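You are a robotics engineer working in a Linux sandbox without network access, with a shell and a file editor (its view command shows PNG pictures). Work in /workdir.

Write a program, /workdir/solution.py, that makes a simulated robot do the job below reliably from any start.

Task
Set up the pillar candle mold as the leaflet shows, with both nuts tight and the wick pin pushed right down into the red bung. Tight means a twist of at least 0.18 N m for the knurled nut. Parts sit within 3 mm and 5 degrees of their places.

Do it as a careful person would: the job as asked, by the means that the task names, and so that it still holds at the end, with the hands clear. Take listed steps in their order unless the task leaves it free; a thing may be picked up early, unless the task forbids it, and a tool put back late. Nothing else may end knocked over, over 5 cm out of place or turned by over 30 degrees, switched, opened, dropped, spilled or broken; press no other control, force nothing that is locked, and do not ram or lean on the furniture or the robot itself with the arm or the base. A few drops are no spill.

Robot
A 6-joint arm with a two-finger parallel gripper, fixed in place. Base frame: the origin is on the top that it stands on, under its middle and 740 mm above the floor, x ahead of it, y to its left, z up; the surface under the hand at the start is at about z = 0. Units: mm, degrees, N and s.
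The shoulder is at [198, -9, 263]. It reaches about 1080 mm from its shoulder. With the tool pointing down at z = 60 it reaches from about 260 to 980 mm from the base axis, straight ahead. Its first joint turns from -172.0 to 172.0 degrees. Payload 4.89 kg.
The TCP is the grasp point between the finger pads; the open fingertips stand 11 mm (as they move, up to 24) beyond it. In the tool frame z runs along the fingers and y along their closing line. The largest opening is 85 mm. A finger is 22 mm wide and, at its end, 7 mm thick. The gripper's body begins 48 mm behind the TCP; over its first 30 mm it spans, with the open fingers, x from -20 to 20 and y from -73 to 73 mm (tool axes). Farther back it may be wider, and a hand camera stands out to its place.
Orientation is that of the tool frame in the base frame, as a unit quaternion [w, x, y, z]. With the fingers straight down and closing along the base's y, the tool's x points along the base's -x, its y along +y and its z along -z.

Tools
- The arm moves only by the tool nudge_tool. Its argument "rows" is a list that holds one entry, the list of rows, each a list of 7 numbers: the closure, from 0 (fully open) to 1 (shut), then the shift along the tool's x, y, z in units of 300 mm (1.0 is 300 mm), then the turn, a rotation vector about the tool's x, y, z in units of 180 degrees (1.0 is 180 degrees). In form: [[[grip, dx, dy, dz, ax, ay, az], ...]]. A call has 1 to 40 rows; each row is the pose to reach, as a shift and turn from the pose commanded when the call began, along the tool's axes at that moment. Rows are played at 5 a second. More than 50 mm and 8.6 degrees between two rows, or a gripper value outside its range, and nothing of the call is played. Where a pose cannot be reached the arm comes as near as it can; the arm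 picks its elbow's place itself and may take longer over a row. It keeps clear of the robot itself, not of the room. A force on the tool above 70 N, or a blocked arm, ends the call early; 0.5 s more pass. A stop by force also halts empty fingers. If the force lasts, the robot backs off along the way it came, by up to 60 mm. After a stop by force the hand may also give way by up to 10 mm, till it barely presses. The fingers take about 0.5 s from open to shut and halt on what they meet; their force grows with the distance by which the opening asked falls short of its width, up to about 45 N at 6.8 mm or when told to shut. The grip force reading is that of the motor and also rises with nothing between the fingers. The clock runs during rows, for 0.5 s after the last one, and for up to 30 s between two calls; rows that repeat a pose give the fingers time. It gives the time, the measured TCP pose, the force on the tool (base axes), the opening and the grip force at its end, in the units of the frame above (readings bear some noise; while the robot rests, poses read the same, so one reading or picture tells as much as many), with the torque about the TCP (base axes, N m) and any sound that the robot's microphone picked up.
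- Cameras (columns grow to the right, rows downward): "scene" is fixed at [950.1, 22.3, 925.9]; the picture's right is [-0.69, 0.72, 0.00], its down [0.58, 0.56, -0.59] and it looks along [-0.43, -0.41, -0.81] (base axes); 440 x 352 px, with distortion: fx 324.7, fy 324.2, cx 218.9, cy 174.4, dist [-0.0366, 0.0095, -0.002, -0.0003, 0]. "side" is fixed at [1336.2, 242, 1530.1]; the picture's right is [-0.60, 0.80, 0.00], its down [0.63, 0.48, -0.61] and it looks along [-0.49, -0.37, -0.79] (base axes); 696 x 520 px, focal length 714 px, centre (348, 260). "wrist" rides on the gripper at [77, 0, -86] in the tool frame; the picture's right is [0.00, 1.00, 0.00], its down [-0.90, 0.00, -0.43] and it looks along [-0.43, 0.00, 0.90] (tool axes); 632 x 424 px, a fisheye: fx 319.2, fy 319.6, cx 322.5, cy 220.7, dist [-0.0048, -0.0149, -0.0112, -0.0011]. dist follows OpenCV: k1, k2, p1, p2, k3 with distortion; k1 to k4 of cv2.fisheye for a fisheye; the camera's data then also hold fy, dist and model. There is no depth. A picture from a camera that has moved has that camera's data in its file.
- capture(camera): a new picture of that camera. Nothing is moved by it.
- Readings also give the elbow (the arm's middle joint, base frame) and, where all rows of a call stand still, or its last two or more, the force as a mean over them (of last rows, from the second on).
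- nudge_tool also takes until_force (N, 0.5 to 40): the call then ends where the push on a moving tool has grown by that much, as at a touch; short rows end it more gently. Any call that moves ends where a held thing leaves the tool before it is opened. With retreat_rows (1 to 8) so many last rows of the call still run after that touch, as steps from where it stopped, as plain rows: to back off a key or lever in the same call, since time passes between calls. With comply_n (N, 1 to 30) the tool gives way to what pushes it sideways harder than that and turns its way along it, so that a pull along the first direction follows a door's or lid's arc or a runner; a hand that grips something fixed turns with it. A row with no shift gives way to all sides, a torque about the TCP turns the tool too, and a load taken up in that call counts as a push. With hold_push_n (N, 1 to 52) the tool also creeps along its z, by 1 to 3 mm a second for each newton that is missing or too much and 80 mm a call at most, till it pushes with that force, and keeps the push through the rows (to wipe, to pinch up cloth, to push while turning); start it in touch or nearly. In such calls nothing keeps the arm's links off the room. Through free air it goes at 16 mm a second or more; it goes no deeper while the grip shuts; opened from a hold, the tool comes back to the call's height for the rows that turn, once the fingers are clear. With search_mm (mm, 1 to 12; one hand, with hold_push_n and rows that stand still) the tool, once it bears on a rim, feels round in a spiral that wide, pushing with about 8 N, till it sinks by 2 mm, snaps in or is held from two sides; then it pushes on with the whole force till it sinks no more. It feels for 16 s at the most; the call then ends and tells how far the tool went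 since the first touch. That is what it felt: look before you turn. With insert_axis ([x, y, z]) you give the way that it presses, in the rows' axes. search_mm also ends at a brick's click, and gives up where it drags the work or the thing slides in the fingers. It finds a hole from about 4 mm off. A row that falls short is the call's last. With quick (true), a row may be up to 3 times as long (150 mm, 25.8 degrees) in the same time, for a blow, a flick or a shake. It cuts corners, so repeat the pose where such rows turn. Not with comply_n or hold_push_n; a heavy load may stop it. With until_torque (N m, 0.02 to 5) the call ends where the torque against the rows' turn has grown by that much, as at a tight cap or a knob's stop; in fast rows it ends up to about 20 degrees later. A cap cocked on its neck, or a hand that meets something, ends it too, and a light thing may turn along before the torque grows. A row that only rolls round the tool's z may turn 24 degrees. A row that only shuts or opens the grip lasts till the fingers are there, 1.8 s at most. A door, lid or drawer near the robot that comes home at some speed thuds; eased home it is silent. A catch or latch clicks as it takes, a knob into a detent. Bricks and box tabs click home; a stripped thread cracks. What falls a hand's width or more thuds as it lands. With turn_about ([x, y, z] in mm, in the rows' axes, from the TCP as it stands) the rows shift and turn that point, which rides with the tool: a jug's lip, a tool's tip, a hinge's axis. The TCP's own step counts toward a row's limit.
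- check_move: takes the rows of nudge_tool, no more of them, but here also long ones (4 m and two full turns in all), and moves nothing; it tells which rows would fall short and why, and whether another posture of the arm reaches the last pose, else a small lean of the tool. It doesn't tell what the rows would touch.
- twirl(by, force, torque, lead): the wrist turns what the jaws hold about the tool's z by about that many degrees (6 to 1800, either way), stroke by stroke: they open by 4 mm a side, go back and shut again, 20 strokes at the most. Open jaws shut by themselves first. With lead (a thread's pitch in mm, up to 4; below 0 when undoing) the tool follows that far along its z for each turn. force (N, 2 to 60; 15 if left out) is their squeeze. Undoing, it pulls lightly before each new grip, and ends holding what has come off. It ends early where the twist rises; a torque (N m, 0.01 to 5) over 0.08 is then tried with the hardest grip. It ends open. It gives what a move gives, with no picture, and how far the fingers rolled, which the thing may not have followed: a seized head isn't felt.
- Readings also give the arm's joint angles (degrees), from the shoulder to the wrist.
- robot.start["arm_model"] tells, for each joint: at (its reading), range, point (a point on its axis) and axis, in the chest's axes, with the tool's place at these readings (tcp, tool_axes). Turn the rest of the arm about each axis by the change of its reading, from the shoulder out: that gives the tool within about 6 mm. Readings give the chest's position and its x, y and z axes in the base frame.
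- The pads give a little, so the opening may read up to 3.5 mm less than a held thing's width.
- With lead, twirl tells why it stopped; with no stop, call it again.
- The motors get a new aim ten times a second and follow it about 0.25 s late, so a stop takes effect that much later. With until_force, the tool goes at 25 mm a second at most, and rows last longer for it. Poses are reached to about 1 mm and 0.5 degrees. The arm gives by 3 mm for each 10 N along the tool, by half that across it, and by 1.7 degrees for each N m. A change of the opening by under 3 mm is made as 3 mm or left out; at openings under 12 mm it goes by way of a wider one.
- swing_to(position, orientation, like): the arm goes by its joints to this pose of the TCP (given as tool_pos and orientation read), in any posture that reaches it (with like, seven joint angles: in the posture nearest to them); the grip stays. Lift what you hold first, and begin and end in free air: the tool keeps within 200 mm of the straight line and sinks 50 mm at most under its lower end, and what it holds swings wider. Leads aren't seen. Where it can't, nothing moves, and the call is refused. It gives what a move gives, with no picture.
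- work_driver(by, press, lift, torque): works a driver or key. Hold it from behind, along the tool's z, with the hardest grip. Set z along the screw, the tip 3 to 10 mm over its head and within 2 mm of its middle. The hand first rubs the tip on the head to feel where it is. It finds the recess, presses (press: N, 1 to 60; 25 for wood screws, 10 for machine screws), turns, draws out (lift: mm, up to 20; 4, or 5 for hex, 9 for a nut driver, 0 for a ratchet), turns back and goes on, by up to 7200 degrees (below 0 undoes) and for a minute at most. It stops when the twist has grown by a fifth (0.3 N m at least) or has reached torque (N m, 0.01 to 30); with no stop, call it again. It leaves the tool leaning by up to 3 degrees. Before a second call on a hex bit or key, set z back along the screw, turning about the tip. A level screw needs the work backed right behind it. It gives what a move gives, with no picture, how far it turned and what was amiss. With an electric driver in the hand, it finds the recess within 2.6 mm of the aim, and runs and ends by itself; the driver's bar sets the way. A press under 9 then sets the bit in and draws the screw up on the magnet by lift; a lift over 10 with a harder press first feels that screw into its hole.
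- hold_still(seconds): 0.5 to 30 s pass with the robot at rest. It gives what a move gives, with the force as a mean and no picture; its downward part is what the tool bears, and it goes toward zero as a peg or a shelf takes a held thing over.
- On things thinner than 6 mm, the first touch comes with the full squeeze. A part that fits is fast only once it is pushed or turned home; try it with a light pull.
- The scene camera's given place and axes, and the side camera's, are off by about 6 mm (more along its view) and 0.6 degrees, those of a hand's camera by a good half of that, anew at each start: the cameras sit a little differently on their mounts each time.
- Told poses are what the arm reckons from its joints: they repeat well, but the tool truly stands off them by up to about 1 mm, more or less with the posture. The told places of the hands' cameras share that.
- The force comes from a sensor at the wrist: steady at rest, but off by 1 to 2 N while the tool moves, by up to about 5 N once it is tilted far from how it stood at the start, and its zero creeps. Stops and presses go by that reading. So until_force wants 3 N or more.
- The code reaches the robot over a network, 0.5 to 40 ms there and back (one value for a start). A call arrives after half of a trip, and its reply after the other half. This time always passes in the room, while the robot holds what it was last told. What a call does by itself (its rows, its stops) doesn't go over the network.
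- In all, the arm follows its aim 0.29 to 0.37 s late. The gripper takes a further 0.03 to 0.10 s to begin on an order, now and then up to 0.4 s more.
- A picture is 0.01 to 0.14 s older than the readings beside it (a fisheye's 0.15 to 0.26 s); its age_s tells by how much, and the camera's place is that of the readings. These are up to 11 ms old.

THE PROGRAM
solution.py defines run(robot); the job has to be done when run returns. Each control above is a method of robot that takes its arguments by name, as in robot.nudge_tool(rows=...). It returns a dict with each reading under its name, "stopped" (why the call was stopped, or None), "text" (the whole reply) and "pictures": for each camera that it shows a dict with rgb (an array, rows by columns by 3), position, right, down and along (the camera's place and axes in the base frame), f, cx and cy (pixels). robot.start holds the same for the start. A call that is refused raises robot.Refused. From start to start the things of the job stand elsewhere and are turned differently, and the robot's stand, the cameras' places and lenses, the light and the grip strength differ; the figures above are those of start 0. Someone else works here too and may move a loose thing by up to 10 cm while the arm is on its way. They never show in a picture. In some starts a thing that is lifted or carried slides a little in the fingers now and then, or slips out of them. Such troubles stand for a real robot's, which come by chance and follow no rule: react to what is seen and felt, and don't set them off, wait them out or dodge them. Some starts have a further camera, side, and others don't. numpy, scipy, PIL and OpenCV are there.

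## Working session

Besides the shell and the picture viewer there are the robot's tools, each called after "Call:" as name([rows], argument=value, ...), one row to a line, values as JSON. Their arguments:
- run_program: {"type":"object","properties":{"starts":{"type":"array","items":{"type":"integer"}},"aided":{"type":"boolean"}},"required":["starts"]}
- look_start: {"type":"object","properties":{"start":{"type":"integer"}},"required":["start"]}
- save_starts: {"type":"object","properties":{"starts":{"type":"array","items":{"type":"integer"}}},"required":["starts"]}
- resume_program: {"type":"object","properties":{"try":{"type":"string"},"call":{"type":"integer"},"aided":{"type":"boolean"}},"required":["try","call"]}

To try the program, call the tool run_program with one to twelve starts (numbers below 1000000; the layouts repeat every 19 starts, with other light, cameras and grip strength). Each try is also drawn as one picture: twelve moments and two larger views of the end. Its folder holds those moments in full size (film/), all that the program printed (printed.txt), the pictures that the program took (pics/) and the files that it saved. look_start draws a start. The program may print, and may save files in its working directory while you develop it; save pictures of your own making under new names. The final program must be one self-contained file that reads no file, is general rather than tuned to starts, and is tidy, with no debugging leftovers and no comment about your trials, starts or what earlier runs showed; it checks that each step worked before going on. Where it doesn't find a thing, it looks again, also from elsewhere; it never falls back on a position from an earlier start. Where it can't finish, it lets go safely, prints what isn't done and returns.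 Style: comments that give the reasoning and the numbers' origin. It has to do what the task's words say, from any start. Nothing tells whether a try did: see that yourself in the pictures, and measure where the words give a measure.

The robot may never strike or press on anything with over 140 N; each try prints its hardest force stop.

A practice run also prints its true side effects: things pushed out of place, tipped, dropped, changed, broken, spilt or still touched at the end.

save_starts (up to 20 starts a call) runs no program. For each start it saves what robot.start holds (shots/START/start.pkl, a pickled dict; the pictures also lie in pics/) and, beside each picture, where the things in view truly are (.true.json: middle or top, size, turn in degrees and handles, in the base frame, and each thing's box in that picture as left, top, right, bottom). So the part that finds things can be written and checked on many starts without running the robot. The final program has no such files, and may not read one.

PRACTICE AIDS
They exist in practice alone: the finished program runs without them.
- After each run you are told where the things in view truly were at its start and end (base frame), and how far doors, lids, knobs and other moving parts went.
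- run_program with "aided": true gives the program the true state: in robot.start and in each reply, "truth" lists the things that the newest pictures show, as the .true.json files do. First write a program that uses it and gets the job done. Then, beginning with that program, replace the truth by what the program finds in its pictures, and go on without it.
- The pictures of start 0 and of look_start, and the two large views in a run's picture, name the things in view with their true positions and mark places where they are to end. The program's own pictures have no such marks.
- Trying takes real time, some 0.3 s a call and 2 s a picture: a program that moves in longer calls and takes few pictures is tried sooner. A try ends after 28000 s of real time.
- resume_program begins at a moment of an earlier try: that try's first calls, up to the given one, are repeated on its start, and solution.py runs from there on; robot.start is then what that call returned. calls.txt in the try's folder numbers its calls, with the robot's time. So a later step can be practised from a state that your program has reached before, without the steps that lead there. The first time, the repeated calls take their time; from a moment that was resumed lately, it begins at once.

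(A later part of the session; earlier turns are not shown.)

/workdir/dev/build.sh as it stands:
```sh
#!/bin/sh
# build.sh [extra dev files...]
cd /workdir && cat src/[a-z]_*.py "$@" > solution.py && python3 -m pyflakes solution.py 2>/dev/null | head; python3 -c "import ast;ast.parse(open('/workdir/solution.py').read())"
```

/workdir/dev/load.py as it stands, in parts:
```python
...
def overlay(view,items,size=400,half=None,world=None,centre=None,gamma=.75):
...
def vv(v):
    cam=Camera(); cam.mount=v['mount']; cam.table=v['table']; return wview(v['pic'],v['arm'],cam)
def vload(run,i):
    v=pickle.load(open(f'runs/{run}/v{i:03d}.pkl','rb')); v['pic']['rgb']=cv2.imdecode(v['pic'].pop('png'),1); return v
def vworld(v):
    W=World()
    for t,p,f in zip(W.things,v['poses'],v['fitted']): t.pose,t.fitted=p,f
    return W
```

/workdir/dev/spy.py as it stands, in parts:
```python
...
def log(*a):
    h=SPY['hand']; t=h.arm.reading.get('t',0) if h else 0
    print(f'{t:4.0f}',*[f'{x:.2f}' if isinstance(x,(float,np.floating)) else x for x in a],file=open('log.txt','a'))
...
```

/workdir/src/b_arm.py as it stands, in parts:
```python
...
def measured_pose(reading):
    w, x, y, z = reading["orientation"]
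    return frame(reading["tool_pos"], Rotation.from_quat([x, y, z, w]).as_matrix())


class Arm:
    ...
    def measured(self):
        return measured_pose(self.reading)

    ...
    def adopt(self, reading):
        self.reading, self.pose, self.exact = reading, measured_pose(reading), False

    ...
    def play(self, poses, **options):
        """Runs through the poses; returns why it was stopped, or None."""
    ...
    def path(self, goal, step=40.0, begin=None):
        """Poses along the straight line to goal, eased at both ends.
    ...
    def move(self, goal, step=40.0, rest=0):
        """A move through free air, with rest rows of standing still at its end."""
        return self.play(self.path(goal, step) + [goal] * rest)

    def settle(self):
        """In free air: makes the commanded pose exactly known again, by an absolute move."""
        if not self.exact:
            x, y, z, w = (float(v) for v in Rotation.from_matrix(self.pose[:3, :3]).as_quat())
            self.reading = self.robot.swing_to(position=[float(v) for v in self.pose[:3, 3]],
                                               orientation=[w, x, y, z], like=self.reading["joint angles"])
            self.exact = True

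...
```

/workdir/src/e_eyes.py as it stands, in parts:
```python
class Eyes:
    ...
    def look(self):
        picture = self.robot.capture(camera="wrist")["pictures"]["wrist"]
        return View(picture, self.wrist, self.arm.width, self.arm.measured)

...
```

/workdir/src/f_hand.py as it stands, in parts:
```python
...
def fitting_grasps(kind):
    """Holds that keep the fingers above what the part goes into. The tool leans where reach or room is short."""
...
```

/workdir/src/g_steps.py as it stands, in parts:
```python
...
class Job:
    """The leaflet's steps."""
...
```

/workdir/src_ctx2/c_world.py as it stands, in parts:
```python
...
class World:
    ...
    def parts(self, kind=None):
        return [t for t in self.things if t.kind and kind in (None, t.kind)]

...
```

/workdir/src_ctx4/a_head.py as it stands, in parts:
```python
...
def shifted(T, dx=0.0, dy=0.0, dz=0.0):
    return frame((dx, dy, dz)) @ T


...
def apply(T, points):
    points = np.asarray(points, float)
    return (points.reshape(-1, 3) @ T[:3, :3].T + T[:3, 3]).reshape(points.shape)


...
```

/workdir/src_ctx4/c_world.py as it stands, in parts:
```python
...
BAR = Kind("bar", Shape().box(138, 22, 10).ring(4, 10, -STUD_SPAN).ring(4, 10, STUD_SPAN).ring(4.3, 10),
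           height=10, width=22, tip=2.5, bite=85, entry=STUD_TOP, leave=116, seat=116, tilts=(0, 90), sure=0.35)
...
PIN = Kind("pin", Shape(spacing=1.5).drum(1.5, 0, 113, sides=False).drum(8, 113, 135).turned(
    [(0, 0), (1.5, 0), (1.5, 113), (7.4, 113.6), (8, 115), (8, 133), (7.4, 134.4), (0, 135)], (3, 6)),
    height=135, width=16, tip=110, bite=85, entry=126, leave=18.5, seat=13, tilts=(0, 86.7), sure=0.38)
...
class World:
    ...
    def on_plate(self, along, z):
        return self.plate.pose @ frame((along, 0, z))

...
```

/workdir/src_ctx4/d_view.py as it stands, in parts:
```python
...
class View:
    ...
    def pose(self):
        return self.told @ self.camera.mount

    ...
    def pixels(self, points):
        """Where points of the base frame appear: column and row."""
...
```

Call:
run_program(starts=[1,12,400,404,407,410,411,405], aided=true)

```text
start 1: the program ran to its end; ended at 1921 s after 2098 calls; force stops 0; side effects: none; picture: runs/026_start1/film.png
truly, at the start (base frame, mm): silicone bung middle [699.0, -200.0, 9.0], turned -80.0 degrees; clear mold tube middle [640.0, -454.0, 45.0], turned 30.0 degrees; pouring collar middle [842.0, -253.0, 11.0], turned -167.0 degrees; clamp bar middle [470.0, -231.0, 5.0], turned 169.0 degrees; wick pin middle [401.0, -415.0, 73.0], turned 180.0 degrees; knurled nut middle [341.0, -375.0, 8.0], turned 70.0 degrees; knurled nut middle [333.0, -251.0, 8.0], turned 162.0 degrees
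truly, at the end (base frame, mm): silicone bung middle [599.0, -334.0, 17.0], turned -8.0 degrees; clear mold tube middle [599.0, -334.0, 57.0], turned 41.0 degrees; pouring collar middle [599.0, -333.0, 105.0], turned 179.0 degrees; clamp bar middle [600.0, -334.0, 121.0], turned 179.0 degrees; wick pin middle [579.0, -164.0, 5.0], turned 75.0 degrees; knurled nut middle [544.0, -334.0, 134.0], turned -167.0 degrees; knurled nut middle [656.0, -334.0, 134.0], turned -120.0 degrees; short cream pillar candle middle [33.0, -652.0, 30.0], turned 165.0 degrees; tall cream pillar candle middle [-50.0, -674.0, 40.0], turned -171.0 degrees; tall pink pillar candle middle [-250.0, -674.0, 50.0], turned 171.0 degrees
Not done: the arm did not get to [ -22. -476.  230.]. Still to be fitted: pin.

start 12: the program ran to its end; ended at 743 s after 330 calls; force stops 0; side effects: none; picture: runs/026_start12/film.png
truly, at the start (base frame, mm): silicone bung middle [797.0, -179.0, 9.0], turned 57.0 degrees; clear mold tube middle [908.0, -321.0, 45.0], turned 164.0 degrees; pouring collar middle [814.0, -384.0, 11.0], turned -100.0 degrees; clamp bar middle [496.0, -256.0, 5.0], turned -6.0 degrees; wick pin middle [401.0, -415.0, 73.0], turned 180.0 degrees; knurled nut middle [464.0, -366.0, 8.0], turned 24.0 degrees; knurled nut middle [384.0, -315.0, 8.0], turned 44.0 degrees; leaflet middle [574.0, -630.0, 133.0], turned 180.0 degrees
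truly, at the end (base frame, mm): silicone bung middle [601.0, -334.0, 17.0], turned 25.0 degrees; clear mold tube middle [600.0, -334.0, 57.0], turned 175.0 degrees; pouring collar middle [600.0, -334.0, 105.0], turned -104.0 degrees; clamp bar middle [600.0, -334.0, 121.0], turned 0.0 degrees; wick pin middle [600.0, -334.0, 80.0], turned -161.0 degrees; knurled nut middle [656.0, -334.0, 134.0], turned -55.0 degrees; knurled nut middle [544.0, -334.0, 134.0], turned 2.0 degrees; leaflet middle [574.0, -630.0, 133.0], turned 180.0 degrees

start 400: the program ran to its end; ended at 935 s after 621 calls; force stops 0; side effects: none; picture: runs/026_start400/film.png
truly, at the start (base frame, mm): silicone bung middle [699.0, -200.0, 9.0], turned -80.0 degrees; clear mold tube middle [640.0, -454.0, 45.0], turned 30.0 degrees; pouring collar middle [842.0, -253.0, 11.0], turned -167.0 degrees; clamp bar middle [470.0, -231.0, 5.0], turned 169.0 degrees; wick pin middle [401.0, -415.0, 73.0], turned 180.0 degrees; knurled nut middle [341.0, -375.0, 8.0], turned 70.0 degrees; knurled nut middle [333.0, -251.0, 8.0], turned 162.0 degrees; short cream pillar candle middle [33.0, -652.0, 30.0], turned 165.0 degrees
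truly, at the end (base frame, mm): silicone bung middle [600.0, -334.0, 17.0], turned -103.0 degrees; clear mold tube middle [600.0, -334.0, 57.0], turned 43.0 degrees; pouring collar middle [600.0, -335.0, 105.0], turned -177.0 degrees; clamp bar middle [600.0, -334.0, 121.0], turned 180.0 degrees; wick pin middle [536.0, -71.0, 5.0], turned 66.0 degrees; knurled nut middle [544.0, -334.0, 134.0], turned -25.0 degrees; knurled nut middle [656.0, -334.0, 134.0], turned -119.0 degrees; short cream pillar candle middle [33.0, -652.0, 30.0], turned 165.0 degrees; tall cream pillar candle middle [-50.0, -674.0, 40.0], turned -171.0 degrees; tall pink pillar candle middle [-250.0, -674.0, 50.0], turned 171.0 degrees
Not done: the arm did not get to [ -22. -473.  230.]. Still to be fitted: pin.

start 404: the program ran to its end; ended at 1173 s after 942 calls; force stops 0; side effects: none; picture: runs/026_start404/film.png
truly, at the start (base frame, mm): silicone bung middle [508.0, -227.0, 9.0], turned 178.0 degrees; clear mold tube middle [588.0, -313.0, 45.0], turned 100.0 degrees; pouring collar middle [722.0, -308.0, 11.0], turned -160.0 degrees; clamp bar middle [167.0, -261.0, 5.0], turned 53.0 degrees; wick pin middle [201.0, -415.0, 73.0], turned 180.0 degrees; knurled nut middle [291.0, -243.0, 8.0], turned 33.0 degrees; knurled nut middle [270.0, -369.0, 8.0], turned -172.0 degrees; leaflet middle [399.0, -555.0, 133.0], turned -180.0 degrees
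truly, at the end (base frame, mm): silicone bung middle [400.0, -334.0, 17.0], turned 162.0 degrees; clear mold tube middle [400.0, -334.0, 57.0], turned 98.0 degrees; pouring collar middle [399.0, -334.0, 105.0], turned 174.0 degrees; clamp bar middle [399.0, -334.0, 121.0], turned 179.0 degrees; wick pin middle [402.0, -369.0, 71.0], turned 55.0 degrees; knurled nut middle [344.0, -334.0, 134.0], turned -35.0 degrees; knurled nut middle [456.0, -334.0, 134.0], turned -40.0 degrees; leaflet middle [399.0, -555.0, 133.0], turned -180.0 degrees
Not done: the pin could not be fitted. Still to be fitted: pin.

start 407: the program ran to its end; ended at 849 s after 394 calls; force stops 0; side effects: none; picture: runs/026_start407/film.png
truly, at the start (base frame, mm): silicone bung middle [738.0, -127.0, 9.0], turned 61.0 degrees; clear mold tube middle [513.0, -216.0, 45.0], turned -158.0 degrees; pouring collar middle [849.0, -133.0, 11.0], turned -50.0 degrees; clamp bar middle [307.0, -220.0, 5.0], turned -158.0 degrees; wick pin middle [351.0, -365.0, 73.0], turned 180.0 degrees; knurled nut middle [413.0, -233.0, 8.0], turned 105.0 degrees; knurled nut middle [244.0, -297.0, 8.0], turned 156.0 degrees
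truly, at the end (base frame, mm): silicone bung middle [551.0, -284.0, 17.0], turned 25.0 degrees; clear mold tube middle [550.0, -284.0, 57.0], turned -130.0 degrees; pouring collar middle [550.0, -283.0, 105.0], turned -69.0 degrees; clamp bar middle [550.0, -284.0, 121.0], turned -180.0 degrees; wick pin middle [550.0, -284.0, 80.0], turned -160.0 degrees; knurled nut middle [494.0, -284.0, 134.0], turned 42.0 degrees; knurled nut middle [606.0, -284.0, 134.0], turned -133.0 degrees; leaflet middle [669.0, -479.0, 133.0], turned 171.0 degrees

start 410: the program ran to its end; ended at 748 s after 374 calls; force stops 0; side effects: none; picture: runs/026_start410/film.png
truly, at the start (base frame, mm): silicone bung middle [739.0, -335.0, 9.0], turned 14.0 degrees; clear mold tube middle [643.0, -324.0, 45.0], turned 90.0 degrees; pouring collar middle [533.0, -182.0, 11.0], turned -61.0 degrees; clamp bar middle [336.0, -210.0, 5.0], turned 163.0 degrees; wick pin middle [301.0, -415.0, 73.0], turned 180.0 degrees; knurled nut middle [232.0, -290.0, 8.0], turned 69.0 degrees; knurled nut middle [137.0, -346.0, 8.0], turned 23.0 degrees; leaflet middle [475.0, -601.0, 133.0], turned -173.0 degrees
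truly, at the end (base frame, mm): silicone bung middle [501.0, -334.0, 17.0], turned 23.0 degrees; clear mold tube middle [501.0, -334.0, 57.0], turned 94.0 degrees; pouring collar middle [500.0, -334.0, 105.0], turned -71.0 degrees; clamp bar middle [500.0, -334.0, 121.0], turned 180.0 degrees; wick pin middle [500.0, -334.0, 80.0], turned -148.0 degrees; knurled nut middle [556.0, -334.0, 134.0], turned 144.0 degrees; knurled nut middle [444.0, -334.0, 134.0], turned -9.0 degrees; leaflet middle [475.0, -601.0, 133.0], turned -173.0 degrees

start 411: the program ran to its end; ended at 850 s after 391 calls; force stops 0; side effects: none; picture: runs/026_start411/film.png
truly, at the start (base frame, mm): silicone bung middle [797.0, -179.0, 9.0], turned 57.0 degrees; clear mold tube middle [908.0, -321.0, 45.0], turned 164.0 degrees; pouring collar middle [814.0, -384.0, 11.0], turned -100.0 degrees; clamp bar middle [496.0, -256.0, 5.0], turned -6.0 degrees; wick pin middle [401.0, -415.0, 73.0], turned 180.0 degrees; knurled nut middle [464.0, -366.0, 8.0], turned 24.0 degrees; knurled nut middle [384.0, -315.0, 8.0], turned 44.0 degrees; short cream pillar candle middle [33.0, -652.0, 30.0], turned 165.0 degrees; tall cream pillar candle middle [-50.0, -674.0, 40.0], turned -171.0 degrees; leaflet middle [574.0, -630.0, 133.0], turned 180.0 degrees
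truly, at the end (base frame, mm): silicone bung middle [599.0, -333.0, 17.0], turned 22.0 degrees; clear mold tube middle [599.0, -333.0, 57.0], turned 173.0 degrees; pouring collar middle [599.0, -333.0, 105.0], turned -124.0 degrees; clamp bar middle [599.0, -333.0, 121.0], turned 0.0 degrees; wick pin middle [599.0, -334.0, 81.0], turned -160.0 degrees; knurled nut middle [656.0, -334.0, 134.0], turned -25.0 degrees; knurled nut middle [544.0, -334.0, 134.0], turned -14.0 degrees; leaflet middle [574.0, -630.0, 133.0], turned 180.0 degrees

start 405: the program ran to its end; ended at 1389 s after 4972 calls; force stops 0; side effects: none; picture: runs/026_start405/film.png
truly, at the start (base frame, mm): silicone bung middle [427.0, -218.0, 9.0], turned -89.0 degrees; clear mold tube middle [627.0, -164.0, 45.0], turned 141.0 degrees; pouring collar middle [525.0, -298.0, 11.0], turned -179.0 degrees; clamp bar middle [657.0, -436.0, 5.0], turned 163.0 degrees; wick pin middle [788.0, -343.0, 73.0], turned -45.0 degrees; knurled nut middle [665.0, -335.0, 8.0], turned -165.0 degrees; knurled nut middle [826.0, -542.0, 8.0], turned -7.0 degrees
truly, at the end (base frame, mm): silicone bung middle [590.0, -259.0, 17.0], turned -150.0 degrees; clear mold tube middle [590.0, -259.0, 57.0], turned 131.0 degrees; pouring collar middle [590.0, -259.0, 105.0], turned 120.0 degrees; clamp bar middle [590.0, -258.0, 121.0], turned 135.0 degrees; wick pin middle [590.0, -259.0, 80.0], turned -44.0 degrees; knurled nut middle [629.0, -298.0, 134.0], turned -28.0 degrees; knurled nut middle [550.0, -219.0, 134.0], turned 50.0 degrees; leaflet middle [750.0, -56.0, 133.0], turned -50.0 degrees
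```

```bash
cd /workdir; for s in 1 400 404; do echo == $s; awk '/plan pin/{f=1} f' runs/026_start$s/log.txt | grep -v refused | sed 's/  */ /g' | cut -c1-170 | head -16; grep -c refused runs/026_start$s/log.txt; done
```

```text
== 1
1215 plan pin (0.0, 30.0, 'lean', 0, 0) 0.2s
1219 follow pin True v127 q=0.57,0.67 moved 1.3 err[1.5 0.2 0.5] tilt1/0
1221 follow pin True v128 q=0.69,0.68 moved 0.8 err[0.9 0.6 0.5] tilt1/0
1226 in_hand pin v129 q= w 16.10 d [-0.9 0.8 0. ] 0.00 err[-2.1 1.1 0.1] tilt1/0
1231 in_hand pin v130 q= w 16.10 d [-0.2 0.2 0. ] -0.00 err[-2.3 1.3 0.5] tilt1/0
1234 in_hand pin v131 q= w 16.10 d [-0.2 -0.1 0. ] 0.00 err[-2.3 1.6 0.7] tilt1/0
1238 lower pin True foot 122.27 
1241 lower pin True foot 122.56 
1245 lower pin True foot 122.86 
1248 lower pin True foot 122.96 
1252 lower pin True foot 122.77 
1256 lower pin True foot 122.97 
1259 lower pin True foot 122.46 
1263 lower pin True foot 125.56 
1266 lower pin True foot 125.56 
1269 lower pin True foot 125.66 
5
== 400
 686 plan pin (0.0, 30.0, 'lean', 0, 0) 0.3s
 690 follow pin True v50 q=0.57,0.67 moved 0.4 err[ 0. -0.3 0.5] tilt1/0
 692 follow pin True v51 q=0.68,0.65 moved 0.3 err[-0.1 0. 0.5] tilt1/0
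 697 in_hand pin v52 q= w 16.10 d [ 0.7 -0.2 -0. ] 0.00 err[-0.3 0.8 -0.9] tilt1/0
 703 in_hand pin v53 q= w 16.10 d [0.2 0.6 0. ] 0.00 err[-0.3 0.1 -0.6] tilt1/0
 705 in_hand pin v54 q= w 16.10 d [-0.4 -0.1 0. ] 0.00 err[-0.6 0.5 -0.4] tilt1/0
 709 lower pin True foot 122.46 
 713 lower pin True foot 123.06 
 716 lower pin True foot 123.66 
 720 lower pin True foot 123.66 
 724 lower pin True foot 122.87 
 727 lower pin True foot 123.37 
 731 lower pin True foot 123.67 
 734 lower pin True foot 126.07 
 737 lower pin True foot 126.07 
 741 lower pin True foot 126.17 
0
== 404
 695 plan pin (0.0, 30.0, 'lean', 0, 0) 0.3s
 700 follow pin True v47 q=0.47,0.53 moved 1.0 err[ 0.6 -0.6 0.5] tilt1/0
 702 follow pin True v48 q=0.67,0.68 moved 0.4 err[ 0.3 -0.3 0.5] tilt1/0
 707 in_hand pin v49 q= w 16.10 d [ 0.1 0.5 -0. ] -0.00 err[-0.6 1.4 -0.3] tilt1/0
 713 in_hand pin v50 q= w 16.10 d [-0.5 -0.5 0. ] -0.00 err[-1. 0.1 0. ] tilt1/0
 715 in_hand pin v51 q= w 15.70 d [ 0.3 -0.1 -0. ] -0.00 err[-1.4 0.1 0.4] tilt1/0
 719 lower pin True foot 121.96 
 722 lower pin True foot 117.77 
 726 lower pin True foot 116.49 
 729 lower pin True foot 115.48 
 734 lower pin True foot 116.55 
 738 lower pin True foot 117.32 
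 741 lower pin True foot 115.82 
 746 lower pin True foot 117.47 
 748 RAISE insert_pin Slipped the pin does not find the funnel in the bung None [ 406.6 -329.9 385.3]
 760 !set_down [ 459.9 -154. 6. ] 0
6
```

```bash
cd /workdir; sed -i "s/k.startswith('!'): bad=True/(k.startswith('!') and k!='!refused'): bad=True/" dev/summ.py; N=9 python3 dev/summ.py '026_start12' '026_start407' '026_start41*' '026_start405'; for s in 12 405 407 410; do grep -c refused runs/026_start$s/log.txt; done; grep refused runs/026_start405/log.txt | sed -n '1p;50p;500p;1500p;3000p'
```

```text
026_start12 DONE 742
     115 in_hand tube v17 q= w 53.20 d [ 1.9 -0.2 -0.3] 0.00 err[ 0.1 -1.7 -3.3] tilt0/0
     702 lower pin True foot 121.76
     710 lower pin False foot 24.37
026_start405 DONE 1388
     249 RAISE travel Blocked the arm did not get to [ 813. -535. 136.] by 10.0 mm and 0.0 degrees)
     278 !examine nut True v35 q=0.57 rough [ 825.7 -541.4 10.2] 0 q 0.57 0.94 err[-0.3 0.2 0. ] tilt0/0 1.9s
     314 RAISE travel Blocked the arm did not get to [ 813. -534. 136.] by 4.0 mm and 0.0 degrees)
     343 !examine nut True v40 q=0.57 rough [ 825.5 -541.5 10.2] 0 q 0.57 0.93 err[-0.2 -0. 0. ] tilt0/0 1.7s
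     376 RAISE travel Blocked the arm did not get to [ 813. -535. 136.] by 4.0 mm and 0.0 degrees)
     405 !examine nut True v45 q=0.57 rough [ 825.6 -541.5 10.2] 0 q 0.57 0.93 err[-0.3 0.2 0. ] tilt0/0 1.8s
     441 RAISE travel Blocked the arm did not get to [ 813. -534. 136.] by 4.0 mm and 0.0 degrees)
     470 !examine nut True v50 q=0.57 rough [ 825.8 -541.5 10.2] 0 q 0.57 0.94 err[-0.4 0.2 0. ] tilt0/0 1.6s
     504 RAISE travel Blocked the arm did not get to [ 813. -534. 136.] by 4.0 mm and 0.0 degrees)
026_start407 DONE 847
     200 RAISE play Slipped the bar was lost or caught on the way stopped in row 2: the held thing left the tool; the commanded pose is now
     232 !examine bar True v32 q=0.82 rough [ 309.6 -222. 5. ] 0 q 0.82 0.90 err[ 0.8 -0.2 0. ] tilt0/0 3.0s
     252 RAISE play Slipped the bar was lost or caught on the way stopped in row 1: the held thing left the tool; the commanded pose is now
     284 !examine bar True v40 q=0.83 rough [ 307.8 -219.1 5. ] 0 q 0.83 0.91 err[ 1. -0.2 0. ] tilt0/0 2.9s
     307 in_hand bar v44 q= w 22.10 d [0. 0.2 2.8] 0.00 err[-1.1 -0.3 0.1] tilt0/0
     808 lower pin True foot 120.87
     816 lower pin False foot 22.77
026_start410 DONE 747
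     111 in_hand tube v16 q= w 52.60 d [-0. 0.6 5.5] -0.00 err[-1.7 0.9 0.2] tilt1/0
     195 follow bar True v26 q=0.00,0.72 moved 63.7 err[29.3 15.2 0. ] tilt0/0
     198 follow bar True v27 q=0.00,0.75 moved 33.0 err[ 0.2 -0.4 0. ] tilt0/0
     709 lower pin True foot 120.06
     717 lower pin False foot 22.16
026_start411 DONE 849
     181 RAISE play Slipped the collar was lost or caught on the way stopped in row 10: the held thing left the tool; the commanded pose is
     210 !examine collar True v26 q=0.82 rough [ 788.4 -377.1 13.2] 0 q 0.82 0.94 err[-0.2 0.8 0. ] tilt0/0 3.9s
     300 RAISE play Slipped the nut was lost or caught on the way stopped in row 2: the held thing left the tool; the commanded pose is now
     336 !examine nut True v46 q=0.57 rough [ 463.8 -365.6 10.2] 0 q 0.57 0.92 err[-0.2 0.6 0. ] tilt0/0 1.9s
     808 lower pin True foot 120.37
     817 lower pin False foot 21.67
0
4403
0
1
 217 !refused [ 823.5 -540.    29.6] 8
 217 !refused [ 820.4 -545.4   30.4] 16
 278 !refused [ 820.  -538.5   30.4] 16
 405 !refused [ 824.2 -537.7   27.3] 15
 598 !refused [ 821.8 -535.    32.2] 5
```

```bash
cd /workdir; grep -n -i "pin" src_ctx3/g_steps.py src_ctx3/f_hand.py | cut -c1-200; grep -n -A14 "def insert" src_ctx3/g_steps.py; grep -n "^PIN = " -A3 src_ctx3/c_world.py; for r in runs/020_start40[1-5] runs/019_start[04]; do grep -E "(lower|in_hand) pin|bear|press pin" $r/log.txt | tail -4 | sed 's/  */ /g' | cut -c1-110; done
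```

```text
198:PIN = Kind("pin", Shape(spacing=1.5).drum(1.5, 0, 113, sides=False).drum(8, 113, 135).turned(
199-    [(0, 0), (1.5, 0), (1.5, 113), (7.4, 113.6), (8, 115), (8, 133), (7.4, 134.4), (0, 135)], (3, 6)),
200-    height=135, width=16, tip=118, squeeze=0, entry=126, seat=13, tilts=(0, 86.7), sure=0.38)
201-
 637 in_hand pin v48 q= w 15.50 d [ 0.3 -0. 0. ] -0.00 err[-0.5 0.1 -0.4] tilt1/0
 645 lower pin False foot 15.97 
 666 bear 51.00 from 2.45 to -0.35 [-3. 3.7 50.6] 
 670 press pin over 0.05 v49 err[-0. 0. 0.5] tilt0/0
 654 in_hand pin v48 q= w 15.60 d [ 0.2 -0.1 0. ] -0.00 err[-1.5 -0.5 -0.2] tilt1/0
 662 lower pin False foot 18.16 
 686 bear 51.00 from 4.75 to -0.45 [-1.7 1.5 51.4] 
 690 press pin over -0.35 v49 err[ 1.3 -0.4 -0.5] tilt0/0
 666 in_hand pin v48 q= w 15.90 d [ 0.6 -0.2 0. ] 0.00 err[ 2.6 -1.3 -0.8] tilt1/0
 674 lower pin True foot 22.86 
 702 bear 51.00 from 11.15 to -0.85 [-0.1 3.8 49.6] 
 706 press pin over -0.65 v49 err[-1.2 1. 0.5] tilt0/0
 695 in_hand pin v53 q= w 16.10 d [ 0.4 -0.4 0. ] -0.00 err[-0.7 0.4 -0.7] tilt1/0
 704 lower pin False foot 17.96 
 727 bear 51.00 from 4.55 to -0.55 [-2. 5. 51.2] 
 732 press pin over -0.35 v54 err[ 1. -1.1 -0.5] tilt0/0
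 647 in_hand pin v48 q= w 16.00 d [ 0.3 -0.5 0. ] -0.00 err[ 1.7 2.5 -0.8] tilt1/0
 655 lower pin False foot 15.57 
 677 bear 51.00 from 1.25 to -0.75 [-5.3 3. 50.7] 
 681 press pin over -0.45 v49 err[-0.4 0.6 0.5] tilt0/0
 640 in_hand pin v48 q= w 15.70 d [ 0.2 -0.2 0. ] -0.00 err[-0. -0.3 0.2] tilt1/0
 649 lower pin False foot 14.36 
 670 bear 51.00 from -0.25 to -0.65 [-1.8 2. 51.7] 
 675 press pin over -0.45 v49 err[ 0.3 0.1 -0.5] tilt1/0
 677 in_hand pin v48 q= w 16.00 d [ 0.4 -0.4 -0. ] 0.00 err[ 0. 1.4 -0.6] tilt1/0
 686 lower pin True foot 19.66 
 713 bear 51.00 from 6.15 to -1.05 [ 0.5 1.5 50.7] 
 717 press pin over -0.65 v49 err[0.1 0.1 0.5] tilt0/0grep: src_ctx3/g_steps.py: No such file or directory
grep: src_ctx3/f_hand.py: No such file or directory
grep: src_ctx3/g_steps.py: No such file or directory
```

```bash
cd /workdir; cat > tmp/t4.py <<'E'
exec(open('dev/load.py').read())
v=vload('026_start400',54); w=vv(v); W=vworld(v); T=measured_pose(v['arm'])
a=overlay(w,[(BAR.shape,W.on_plate(0,116))],500,half=45,centre=w.pixels(apply(W.on_plate(0,126),(0,0,0))))
v=vload('026_start400',53); w=vv(v); 
b=overlay(w,[(PIN.shape,measured_pose(v['arm'])@v['hold'])],500,half=130,centre=w.pixels(apply(measured_pose(v['arm'])@v['hold'],(0,0,70))))
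cv2.imwrite('tmp/a.png',np.hstack([a,b]))
E
python3 tmp/t4.py; grep -n "nudge\|swing" runs/026_start400/calls.txt | awk '$2>695 && $2<715'
```

```text
314:314 695.9 s nudge_tool
315:315 697.1 s nudge_tool
317:317 698.2 s nudge_tool
318:318 702.7 s nudge_tool
320:320 703.9 s nudge_tool
321:321 705.1 s nudge_tool
323:323 706.3 s nudge_tool
324:324 707.1 s nudge_tool
325:325 709.2 s nudge_tool
326:326 710.0 s nudge_tool
327:327 710.8 s nudge_tool
328:328 712.7 s nudge_tool
329:329 713.6 s nudge_tool
330:330 714.4 s nudge_tool
```

View /workdir/tmp/a.png

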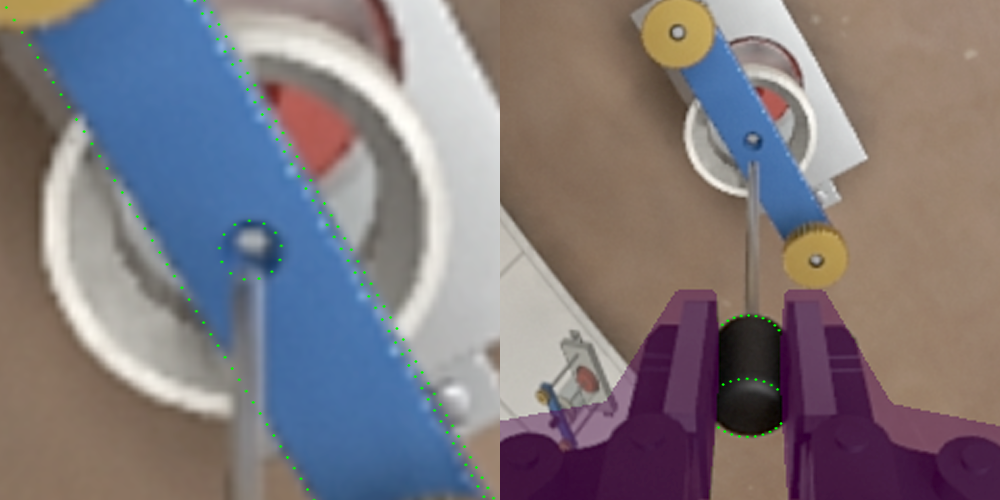

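```bash
cd /workdir; ls src_ctx3; grep -n -i "pin" src_ctx3/f*.py | cut -c1-200; grep -n -A16 "def insert" src_ctx3/*.py | cut -d- -f3- | cut -c1-170; for s in 12 407 410 411 405; do grep -E "(lower|in_hand) pin|bear|press pin" runs/026_start$s/log.txt | tail -5 | sed 's/  */ /g' | cut -c1-100; done
```

```text
a_head.py
b_arm.py
c_world.py
d_view.py
e_eyes.py
f_job.py
85:    def view_from(self, point, z, spin=0.0, pitch=8.0):
86:        """A picture from z over point, or as near as is safe; spin is the hand's turn from facing the base."""
87:        yaw = self.kinematics.bearing(frame(point[:2])) + 180 + spin
119:        views += [self.view_from(world.plate.pose[:3, 3], 190, spin, 0) for spin in (-140, -50, 40, 130)]
125:            if eyes.find(part, views) and part.kind is PIN:
140:            views = [self.view_from(point, 260, spin) for spin in (-70, 70)]
162:                spin = abs(wrap(yaw_of(tool) - self.kinematics.bearing(tool) - 180))
163:                rated.append((100 / min(gap, 25) + 2 * (self.world.gap(sight, [part]).min() < 8) + spin / 90, pose))
221:        gripping = self.grasp.width - (8 if self.held.kind is BUNG else 5) < self.arm.width < self.grasp.width + 2
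222:        hold = self.eyes.in_hand(self.held, self.hold, carried) if gripping else None
283:        bung, tube, collar, bar, first, second, pin = self.world.parts
294:        self.fit(pin, self.seat_pin)
303:                goal = hand.fetch(part, fitting_grasps(kind), (BAR if kind is PIN else kind).alike(place, 15))
306:                if kind is PIN:
385:    def seat_pin(self, part, goal):
388:        hand.carry(at_height(goal, PIN.entry + 25))
389:        hand.lower(PIN.seat - 1, 18, 4)
 698 in_hand pin v51 q= w 16.10 d [0.2 0.1 0. ] -0.00 err[-1. -1.9 -0.7] tilt1/0
 702 lower pin True foot 121.76 
 710 lower pin False foot 24.37 
 737 bear 51.00 from 11.05 to -0.45 [-3.1 4.2 50.3] 
 742 press pin over -0.05 v52 err[-0.5 -1. 0.5] tilt0/0
 803 in_hand pin v67 q= w 16.00 d [-0.7 0. -0. ] 0.00 err[-2.4 0.6 0.2] tilt1/0
 808 lower pin True foot 120.87 
 816 lower pin False foot 22.77 
 843 bear 51.00 from 8.75 to -0.35 [-2.5 1.4 50.7] 
 847 press pin over 0.05 v68 err[ 1. -0.5 0.5] tilt0/0
 704 in_hand pin v54 q= w 15.60 d [0.2 0.2 0. ] -0.00 err[-1.2 -0.3 -0.6] tilt1/0
 709 lower pin True foot 120.06 
 717 lower pin False foot 22.16 
 742 bear 51.00 from 8.15 to -0.55 [-1.9 2.1 50.1] 
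 747 press pin over -0.45 v55 err[ 0.8 -0.3 0.5] tilt0/0
 804 in_hand pin v67 q= w 16.10 d [-0. 0.3 -0. ] -0.00 err[ 0.1 0.8 -0.6] tilt1/0
 808 lower pin True foot 120.37 
 817 lower pin False foot 21.67 
 844 bear 51.00 from 7.25 to -0.75 [-1.1 1.4 50. ] 
 849 press pin over -0.55 v68 err[ 0.8 0.7 -0.5] tilt1/0
1346 in_hand pin v104 q= w 16.00 d [0.1 0. 0. ] 0.00 err[0.9 0.6 0.5] tilt1/0
1350 lower pin True foot 120.37 
1359 lower pin False foot 20.78 
1384 bear 51.00 from 7.35 to -0.75 [-1.9 3.9 51.8] 
1388 press pin over -0.45 v105 err[-0.5 0.8 0.5] tilt0/0
```

```bash
cd /workdir; grep -n "" runs/026_start404/calls.txt | awk '$2>708 && $2<727' | cut -d: -f2 | tr '\n' ';'; grep -n "" runs/026_start1/calls.txt | awk '$2>1230 && $2<1240' | cut -d: -f2| tr '\n' ';'
cat > dev/res.py <<'E'


# ======== development only: resuming from a saved view
def resumed(robot,run,i,start):
    v=pickle.load(open(f'/workdir/runs/{run}/v{i:03d}.pkl','rb')); s=pickle.load(open(f'/workdir/shots/{start}/start.pkl','rb'))
    class R:
        def __getattr__(self,n): return s if n=='start' else getattr(robot,n)
    job=Job(R()); h=job.hand; a=h.arm; a.adopt(robot.hold_still(seconds=0.5)); a.opening=min(a.width,85)
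    for t,p,f in zip(h.world.things,v['poses'],v['fitted']): t.pose,t.fitted=p,f
    h.eyes.wrist.mount,h.eyes.wrist.table,h.eyes.outline=v['mount'],v['table'],v['outline']
    if v['held'] is not None:
        h.held=h.world.parts[v['held']]; h.hold=v['hold']; k=h.held.kind; h.grasp=next(fitting_grasps(k)); a.opening=max(0,k.width-k.bite)
    return job
E
cat > tmp/x2.py <<'E'

def run(robot):
    t=robot.start['t']; run,i,st=('026_start1',131,1) if t>1000 else ('026_start404',51,404) if t>712 else ('026_start400',54,400)
    job=resumed(robot,run,i,st); h=job.hand; a=h.arm; a.settle()
    goal=h.world.on_plate(0,130); P=a.pose@h.hold
    a.move(shifted(a.pose,*(goal[:3,3]-P[:3,3])),rest=3); f0=a.force; m0=np.array(a.reading['wrist_torque']); p0=a.measured[:3,3]
    for z in [124,122,120,118,116,114,112,108,100,80,60,40,28,24,22,20,18]:
        a.play(a.path(shifted(a.pose,dz=z-(a.pose@h.hold)[2,3]),3)); a.play([a.pose]*3)
        f=a.force-f0; log(z,'foot',h.foot,'F',f,'M',(np.array(a.reading['wrist_torque'])-m0)*100,'xy',(a.measured[:3,3]-p0)[:2])
        if f[2]>24: break
    h.eyes.look()
E
ls shots | tr '\n' ' '; dev/build.sh dev/spy.py dev/res.py tmp/x2.py
```

```text
327 708.1 s nudge_tool;328 712.6 s nudge_tool;329 712.7 s capture;330 713.9 s nudge_tool;331 715.2 s nudge_tool;332 715.3 s capture;333 716.5 s nudge_tool;334 717.4 s nudge_tool;335 719.4 s nudge_tool;336 720.3 s nudge_tool;337 722.0 s nudge_tool;338 722.9 s nudge_tool;339 723.8 s nudge_tool;340 725.6 s nudge_tool;341 726.5 s nudge_tool;1254 1231.4 s nudge_tool;1255 1231.4 s capture;1256 1232.5 s nudge_tool;1257 1233.8 s nudge_tool;1258 1233.8 s capture;1259 1234.9 s nudge_tool;1260 1235.7 s nudge_tool;1261 1237.8 s nudge_tool;1262 1238.6 s nudge_tool;1263 1239.4 s nudge_tool;0 1 10 11 12 13 14 15 16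 17 18 2 3 4 5 6 7 8 9 
```

Call:
save_starts(starts=[400,404,405])

```text
shots/400: start.pkl, pics/000_scene.true.json, pics/000_wrist.true.json, pics/000_side.true.json
shots/404: start.pkl, pics/000_scene.true.json, pics/000_wrist.true.json, pics/000_side.true.json
shots/405: start.pkl, pics/000_scene.true.json, pics/000_wrist.true.json, pics/000_side.true.json
```

Call:
resume_program(try="026_start404", call=333, aided=true)

```text
start 404: the program ran to its end; ended at 766 s after 38 calls; force stops 0; side effects: mold pin is still touched; picture: runs/028_start404/film.png
truly, at the start (base frame, mm): silicone bung middle [508.0, -227.0, 9.0], turned 178.0 degrees; clear mold tube middle [588.0, -313.0, 45.0], turned 100.0 degrees; pouring collar middle [722.0, -308.0, 11.0], turned -160.0 degrees; clamp bar middle [167.0, -261.0, 5.0], turned 53.0 degrees; wick pin middle [201.0, -415.0, 73.0], turned 180.0 degrees; knurled nut middle [291.0, -243.0, 8.0], turned 33.0 degrees; knurled nut middle [270.0, -369.0, 8.0], turned -172.0 degrees; leaflet middle [399.0, -555.0, 133.0], turned -180.0 degrees
truly, at the end (base frame, mm): silicone bung middle [400.0, -334.0, 17.0], turned 162.0 degrees; clear mold tube middle [400.0, -334.0, 57.0], turned 98.0 degrees; pouring collar middle [399.0, -334.0, 105.0], turned 174.0 degrees; clamp bar middle [399.0, -334.0, 121.0], turned 179.0 degrees; wick pin middle [399.0, -334.0, 89.0], turned -160.0 degrees; knurled nut middle [344.0, -334.0, 134.0], turned -35.0 degrees; knurled nut middle [456.0, -334.0, 134.0], turned -40.0 degrees; leaflet middle [399.0, -555.0, 133.0], turned -180.0 degrees
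```

Call:
resume_program(try="026_start400", call=323, aided=true)

```text
start 400: the program ran to its end; ended at 753 s after 38 calls; force stops 0; side effects: mold pin is still touched; picture: runs/029_start400/film.png
truly, at the start (base frame, mm): silicone bung middle [699.0, -200.0, 9.0], turned -80.0 degrees; clear mold tube middle [640.0, -454.0, 45.0], turned 30.0 degrees; pouring collar middle [842.0, -253.0, 11.0], turned -167.0 degrees; clamp bar middle [470.0, -231.0, 5.0], turned 169.0 degrees; wick pin middle [401.0, -415.0, 73.0], turned 180.0 degrees; knurled nut middle [341.0, -375.0, 8.0], turned 70.0 degrees; knurled nut middle [333.0, -251.0, 8.0], turned 162.0 degrees; short cream pillar candle middle [33.0, -652.0, 30.0], turned 165.0 degrees
truly, at the end (base frame, mm): silicone bung middle [600.0, -334.0, 17.0], turned -103.0 degrees; clear mold tube middle [600.0, -334.0, 57.0], turned 43.0 degrees; pouring collar middle [600.0, -335.0, 105.0], turned -177.0 degrees; clamp bar middle [600.0, -334.0, 121.0], turned 180.0 degrees; wick pin middle [600.0, -333.0, 91.0], turned -161.0 degrees; knurled nut middle [544.0, -334.0, 134.0], turned -25.0 degrees; knurled nut middle [656.0, -334.0, 134.0], turned -119.0 degrees; leaflet middle [619.0, -622.0, 133.0], turned -180.0 degrees
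```

```bash
cd /workdir; for r in 028_start404 029_start400; do sed 's/  */ /g' runs/$r/log.txt | cut -c4-100; echo; done
```

```text
3 124 foot 123.76 F [-0.2 -0.2 0.9] M [-10. -6. 1.] xy [0.3 0. ]
5 122 foot 123.26 F [-0. -0.1 4.1] M [-7. 0. 1.] xy [ 0.5 -0.3]
7 120 foot 122.96 F [0.2 0.1 6. ] M [-4. 1. 1.] xy [ 0.9 -0.9]
0 118 foot 120.36 F [ 0.2 0.2 12.7] M [ 6. -4. 1.] xy [ 0.9 -1.4]
2 116 foot 119.57 F [ 0.1 0.7 14.9] M [ 9. -5. 1.] xy [ 1.1 -1.9]
4 114 foot 117.57 F [ 0.3 0.9 14.8] M [ 3. -4. 0.] xy [ 1.2 -1.9]
6 112 foot 115.17 F [ 0.6 0. 14.5] M [-8. -5. -1.] xy [ 0.9 -1.5]
9 108 foot 110.97 F [ 0.2 0.3 14.7] M [ 7. -6. -1.] xy [ 1. -1.8]
2 100 foot 103.27 F [ 0.3 0.6 14.6] M [ 8. -3. 1.] xy [ 1. -1.9]
6 80 foot 82.87 F [ 0.1 0.3 14.8] M [ 9. -8. 1.] xy [ 0.8 -1.6]
0 60 foot 62.26 F [ 0. 0.7 14.5] M [ 5. -4. 1.] xy [ 0.8 -1.4]
4 40 foot 42.36 F [-0.1 1.5 14.7] M [ 3. -3. 2.] xy [ 0.4 -1.5]
7 28 foot 30.57 F [-0.1 1.3 14.8] M [ 5. -4. 2.] xy [ 0.4 -1.2]
9 24 foot 27.36 F [ 0.1 1.5 14.8] M [5. 0. 1.] xy [ 0.3 -1.2]
1 22 foot 24.97 F [-0.2 1.8 14.8] M [10. 3. 0.] xy [ 0.4 -1.2]
4 20 foot 22.97 F [-0.6 2.1 14.8] M [ 8. -5. 1.] xy [ 0.4 -1.3]
6 18 foot 20.87 F [ 0. 1.3 14.5] M [10. 2. 1.] xy [ 0.4 -1.1]

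2 124 foot 124.17 F [0.2 0. 0.9] M [-2. 3. 0.] xy [0. 0.2]
4 122 foot 123.97 F [0.1 0.3 4. ] M [-1. 2. 1.] xy [0.2 0.1]
6 120 foot 122.86 F [0. 0.7 6.7] M [ 2. -2. 0.] xy [ 0.5 -0.1]
8 118 foot 121.86 F [-0.3 0.9 8.8] M [ 5. 2. -1.] xy [ 0.9 -0.2]
0 116 foot 121.26 F [-0.1 0.5 10.6] M [5. 6. 0.] xy [ 0.9 -0.2]
2 114 foot 120.17 F [ 0.4 0.8 12.8] M [13. -4. -1.] xy [ 0.7 -0.3]
4 112 foot 118.46 F [ 0.1 0.4 12.9] M [10. 3. -1.] xy [ 0.8 -0.4]
7 108 foot 114.27 F [ 0.5 0.7 13. ] M [ 9. -5. 0.] xy [ 0.7 -0.6]
0 100 foot 105.96 F [-0.5 0.5 13.3] M [8. 6. 1.] xy [ 1.3 -0.5]
3 80 foot 86.07 F [ 0.5 1.6 12.9] M [10. 1. 0.] xy [ 0.6 -0.7]
7 60 foot 65.96 F [-1. 1.7 13.4] M [5. 5. 0.] xy [1.2 0. ]
1 40 foot 46.47 F [ 1.4 1.7 13. ] M [10. 4. 0.] xy [ 0.8 -0.1]
4 28 foot 34.57 F [ 0.4 2.7 13.1] M [11. -1. -1.] xy [0.9 0.1]
6 24 foot 29.77 F [ 0.9 2.7 13.3] M [13. 7. 0.] xy [0.8 0.2]
8 22 foot 27.17 F [-0.5 4.1 13.4] M [16. 5. 0.] xy [1. 0.]
0 20 foot 26.37 F [-1.3 4.5 14.1] M [16. 4. 0.] xy [ 0.9 -0.2]
3 18 foot 24.07 F [-1.2 4.8 13.7] M [19. 11. -1.] xy [ 0.9 -0.1]
```

```bash
cd /workdir; grep -v refused runs/026_start405/log.txt | awk '$1>=210 && $1<=640' | grep -E "plan|RAISE" | sed 's/  */ /g' | cut -c1-200 | head -14; awk '$1<1215' runs/026_start1/log.txt > /tmp/l.txt; grep -E "RAISE|!exam|!set" /tmp/l.txt | sed 's/  */ /g' | cut -c1-150; echo; awk '$1>1215' runs/026_start1/log.txt | grep -E "RAISE|!exam|!set|plan"| sed 's/  */ /g' | cut -c1-190; echo;  awk '$1>700' runs/026_start400/log.txt | grep -E "RAISE|!exam|!set|plan"| sed 's/  */ /g' | cut -c1-190; echo;  awk '$1>750' runs/026_start404/log.txt | grep -E "RAISE|!exam|!set|plan"| sed 's/  */ /g' | cut -c1-150 | head -14
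```

```text
 217 plan nut (2.8, 40.0, 'lean', 45, 45) 16.6s
 249 RAISE travel Blocked the arm did not get to [ 813. -535. 136.] by 10.0 mm and 0.0 degrees)
 278 plan nut (2.8, 40.0, 'lean', 45, 45) 17.4s
 314 RAISE travel Blocked the arm did not get to [ 813. -534. 136.] by 4.0 mm and 0.0 degrees)
 343 plan nut (2.8, 40.0, 'lean', 45, 45) 16.0s
 376 RAISE travel Blocked the arm did not get to [ 813. -535. 136.] by 4.0 mm and 0.0 degrees)
 405 plan nut (2.8, 40.0, 'lean', 45, 45) 16.9s
 441 RAISE travel Blocked the arm did not get to [ 813. -534. 136.] by 4.0 mm and 0.0 degrees)
 470 plan nut (2.8, 40.0, 'lean', 45, 45) 16.2s
 504 RAISE travel Blocked the arm did not get to [ 813. -534. 136.] by 4.0 mm and 0.0 degrees)
 532 plan nut (2.8, 40.0, 'lean', 45, 45) 18.6s
 570 RAISE travel Blocked the arm did not get to [ 813. -534. 136.] by 4.0 mm and 0.0 degrees)
 598 plan nut (2.8, 40.0, 'lean', 45, 45) 16.3s
 633 RAISE travel Blocked the arm did not get to [ 813. -534. 136.] by 4.0 mm and 0.0 degrees)
 54 RAISE play Slipped the bung was lost or caught on the way stopped in row 10: the held thing left the tool; the commanded pose is now the measured 
 83 !examine bung True v14 q=0.83 rough [ 643.8 -253.9 7.6] 180 q 0.83 0.90 err[0.6 0.6 0. ] tilt180/180 1.7s
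 111 RAISE play Slipped the bung was lost or caught on the way stopped in row 14: the held thing left the tool; the commanded pose is now the measured
 138 !examine bung True v22 q=0.83 rough [ 783. -151.5 7.6] 180 q 0.83 0.90 err[1.4 1.3 0. ] tilt180/180 2.0s
 184 !set_down [ 665.4 -160.6 43.1] 56
 211 !examine bung True v30 q=0.88 rough [ 684.4 -188.4 10.4] 0 q 0.88 0.95 err[1.5 1.2 0. ] tilt0/0 2.4s
 337 RAISE play Slipped the collar was lost or caught on the way stopped in row 5: the held thing left the tool; the commanded pose is now the measure
 366 !examine collar True v50 q=0.82 rough [ 842. -248.4 13.2] 0 q 0.82 0.96 err[1. 1. 0.] tilt0/0 3.7s
 619 RAISE play Slipped the nut was lost or caught on the way stopped in row 6: the held thing left the tool; the commanded pose is now the measured o
 650 !examine nut True v76 q=0.56 rough [ 293.1 -336.3 10.2] 0 q 0.56 0.76 2.0s
 685 !set_down [ 431.3 -213.2 17. ] 90
 715 !examine nut True v84 q=0.49 rough [ 421.1 -216. 13. ] 46 q 0.49 0.58 err[1.6 0.4 1. ] tilt90/90 1.9s
 747 !set_down [ 481.1 -153.2 0. ] 0
 776 !examine nut True v92 q=0.82 rough [ 480.8 -153.3 10.2] 0 q 0.82 0.95 err[0.7 0.5 0. ] tilt0/0 1.8s
 792 RAISE play Slipped the nut was lost or caught on the way stopped in row 4: the held thing left the tool; the commanded pose is now the measured o
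 821 !examine nut True v100 q=0.73 rough [ 461.1 -198.9 10.2] 0 q 0.73 0.83 2.1s
 855 !set_down [ 532.2 -148.1 17. ] 90
 883 !examine nut True v108 q=0.33 rough [ 540.5 -154.2 14. ] 90 q 0.45 0.57 err[0.3 1.3 1. ] tilt90/90 1.9s
 913 !set_down [ 541.1 -153.2 0. ] 0
 941 !examine nut True v116 q=0.83 rough [ 542.9 -153.7 10.2] 0 q 0.83 0.95 err[0.7 0.9 0. ] tilt0/0 2.2s

1300 RAISE insert_pin Slipped the pin does not find the hole in the bar None [ 605.8 -337.3 263.6]
1311 !set_down [ 541.1 -153.2 6. ] 0
1335 !examine pin False v136 q=0.19 rough [ 572.2 -212.4 130.1] 0 1.3s
1375 !examine pin True v143 q=0.42 rough [ 617.2 -214.3 8.6] 87 q 0.42 0.67 err[1.2 1.1 0.4] tilt87/87 1.3s
1375 plan pin (2.8, 28.0, 'lean', 12, 75) 1.1s
1391 RAISE play Slipped the pin was lost or caught on the way stopped in row 2: the held thing left the tool; the commanded pose is now the measured one None [ 619.2 -218.7 74.7]
1418 !examine pin True v151 q=0.41 rough [ 611.5 -210.3 8.6] 87 q 0.42 0.69 err[0.6 0.9 0.4] tilt87/87 1.2s
1418 plan pin (2.8, 28.0, 'lean', 32, 55) 1.1s
1510 RAISE insert_pin Slipped the pin does not find the hole in the bar None [ 590.9 -334. 267.2]
1525 !set_down [ 541.1 -153.2 6. ] 0
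1551 !examine pin False v161 q=0.09 rough [ 576.1 -208.4 130.1] 0 1.2s
1577 !examine pin True v166 q=0.24 rough [ 621.2 -208.1 8.6] 87 q 0.41 0.70 err[0.6 1.3 0.4] tilt87/87 1.4s
1577 plan pin (2.8, 28.0, 'lean', 32, 55) 1.2s
1669 RAISE insert_pin Slipped the pin does not find the hole in the bar None [ 593.1 -334. 267.8]
1684 !set_down [ 541.1 -153.2 6. ] 0
1711 !examine pin True v176 q=0.43 rough [ 629.5 -191.8 8.6] 87 q 0.43 0.69 err[0.7 1.3 0.4] tilt87/87 1.3s
1711 plan pin (2.8, 28.0, 'lean', 32, 55) 1.2s
1731 RAISE play Slipped the pin was lost or caught on the way stopped in row 17: the held thing left the tool; the commanded pose is now the measured one thud [ 640.5 -197.8 319.6]
1758 !examine pin True v184 q=0.44 rough [ 672.2 -218.6 8.6] 87 q 0.44 0.68 err[ 2.2 -0.1 2. ] tilt87/88 1.3s
1758 plan pin (2.8, 28.0, 'lean', 23, 65) 1.1s
1769 plan pin (2.8, 28.0, 'lean', 22, 65) 1.1s
1836 !examine pin True v197 q=0.25 rough [ 603.9 -360.8 130.1] 0 q 0.42 0.85 err[ 0.6 0.3 -0.7] tilt7/7 1.4s
1836 plan pin (8.0, 30.0, 'lean', 9, 16) 0.4s
1891 RAISE insert_pin Slipped the pin does not find the funnel in the bung None [ 615.1 -332.9 387.1]
1903 !set_down [ 541.1 -153.2 6. ] 0
1919 RAISE travel Blocked the arm did not get to [ -22. -476. 230.] by 4.0 mm and 0.0 degrees)

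 771 RAISE insert_pin Slipped the pin does not find the hole in the bar None [ 606.1 -337.4 266.4]
 782 !set_down [ 540. -153.5 6. ] 0
 808 !examine pin True v59 q=0.18 rough [ 645.4 -168.3 8.6] 87 q 0.40 0.69 err[-0.3 1.4 0.4] tilt87/87 1.3s
 808 plan pin (2.8, 28.0, 'lean', 32, 55) 1.2s
 899 RAISE insert_pin Slipped the pin does not find the hole in the bar None [ 591.8 -333.9 266.8]
 915 !set_down [ 540. -153.5 6. ] 0
 934 RAISE travel Blocked the arm did not get to [ -22. -473. 230.] by 6.0 mm and 0.0 degrees)

 760 !set_down [ 459.9 -154. 6. ] 0
 786 !examine pin True v56 q=0.45 rough [ 549.8 -193.9 8.6] 87 q 0.45 0.70 err[0.1 0.3 0.4] tilt87/87 1.3s
 786 plan pin (2.8, 28.0, 'lean', 32, 55) 1.6s
 854 RAISE insert_pin Slipped the pin does not find the funnel in the bung None [ 397.6 -315.9 385.2]
 870 !set_down [ 579.9 -214. 6. ] 0
 900 !examine pin False v66 q=0.00 rough [ 299.9 -392.8 8.6] 87 1.1s
 928 !examine pin True v71 q=0.42 rough [ 496.2 -169.1 8.6] 87 q 0.45 0.69 err[ 1.4 -0.1 0.4] tilt87/87 1.4s
 928 plan pin (2.8, 28.0, 'lean', 32, 55) 1.8s
 941 plan pin (6.0, 28.0, 'lean', 42, 45) 1.6s
1016 !examine pin True v84 q=0.10 rough [ 509.3 -373.3 8.6] 87 q 0.35 0.59 err[ 0.7 -0.3 0.4] tilt87/87 1.3s
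1016 plan pin (2.8, 28.0, 'lean', 8, 8) 0.7s
1047 !set_down [ 747.2 -396. 3.5] 87
1073 !examine pin True v92 q=0.40 rough [ 642. -331.8 8.6] 87 q 0.43 0.72 err[ 1.2 -0.2 2. ] tilt87/88 1.3s
1073 plan pin (2.8, 28.0, 'lean', 23, 65) 1.3s
```

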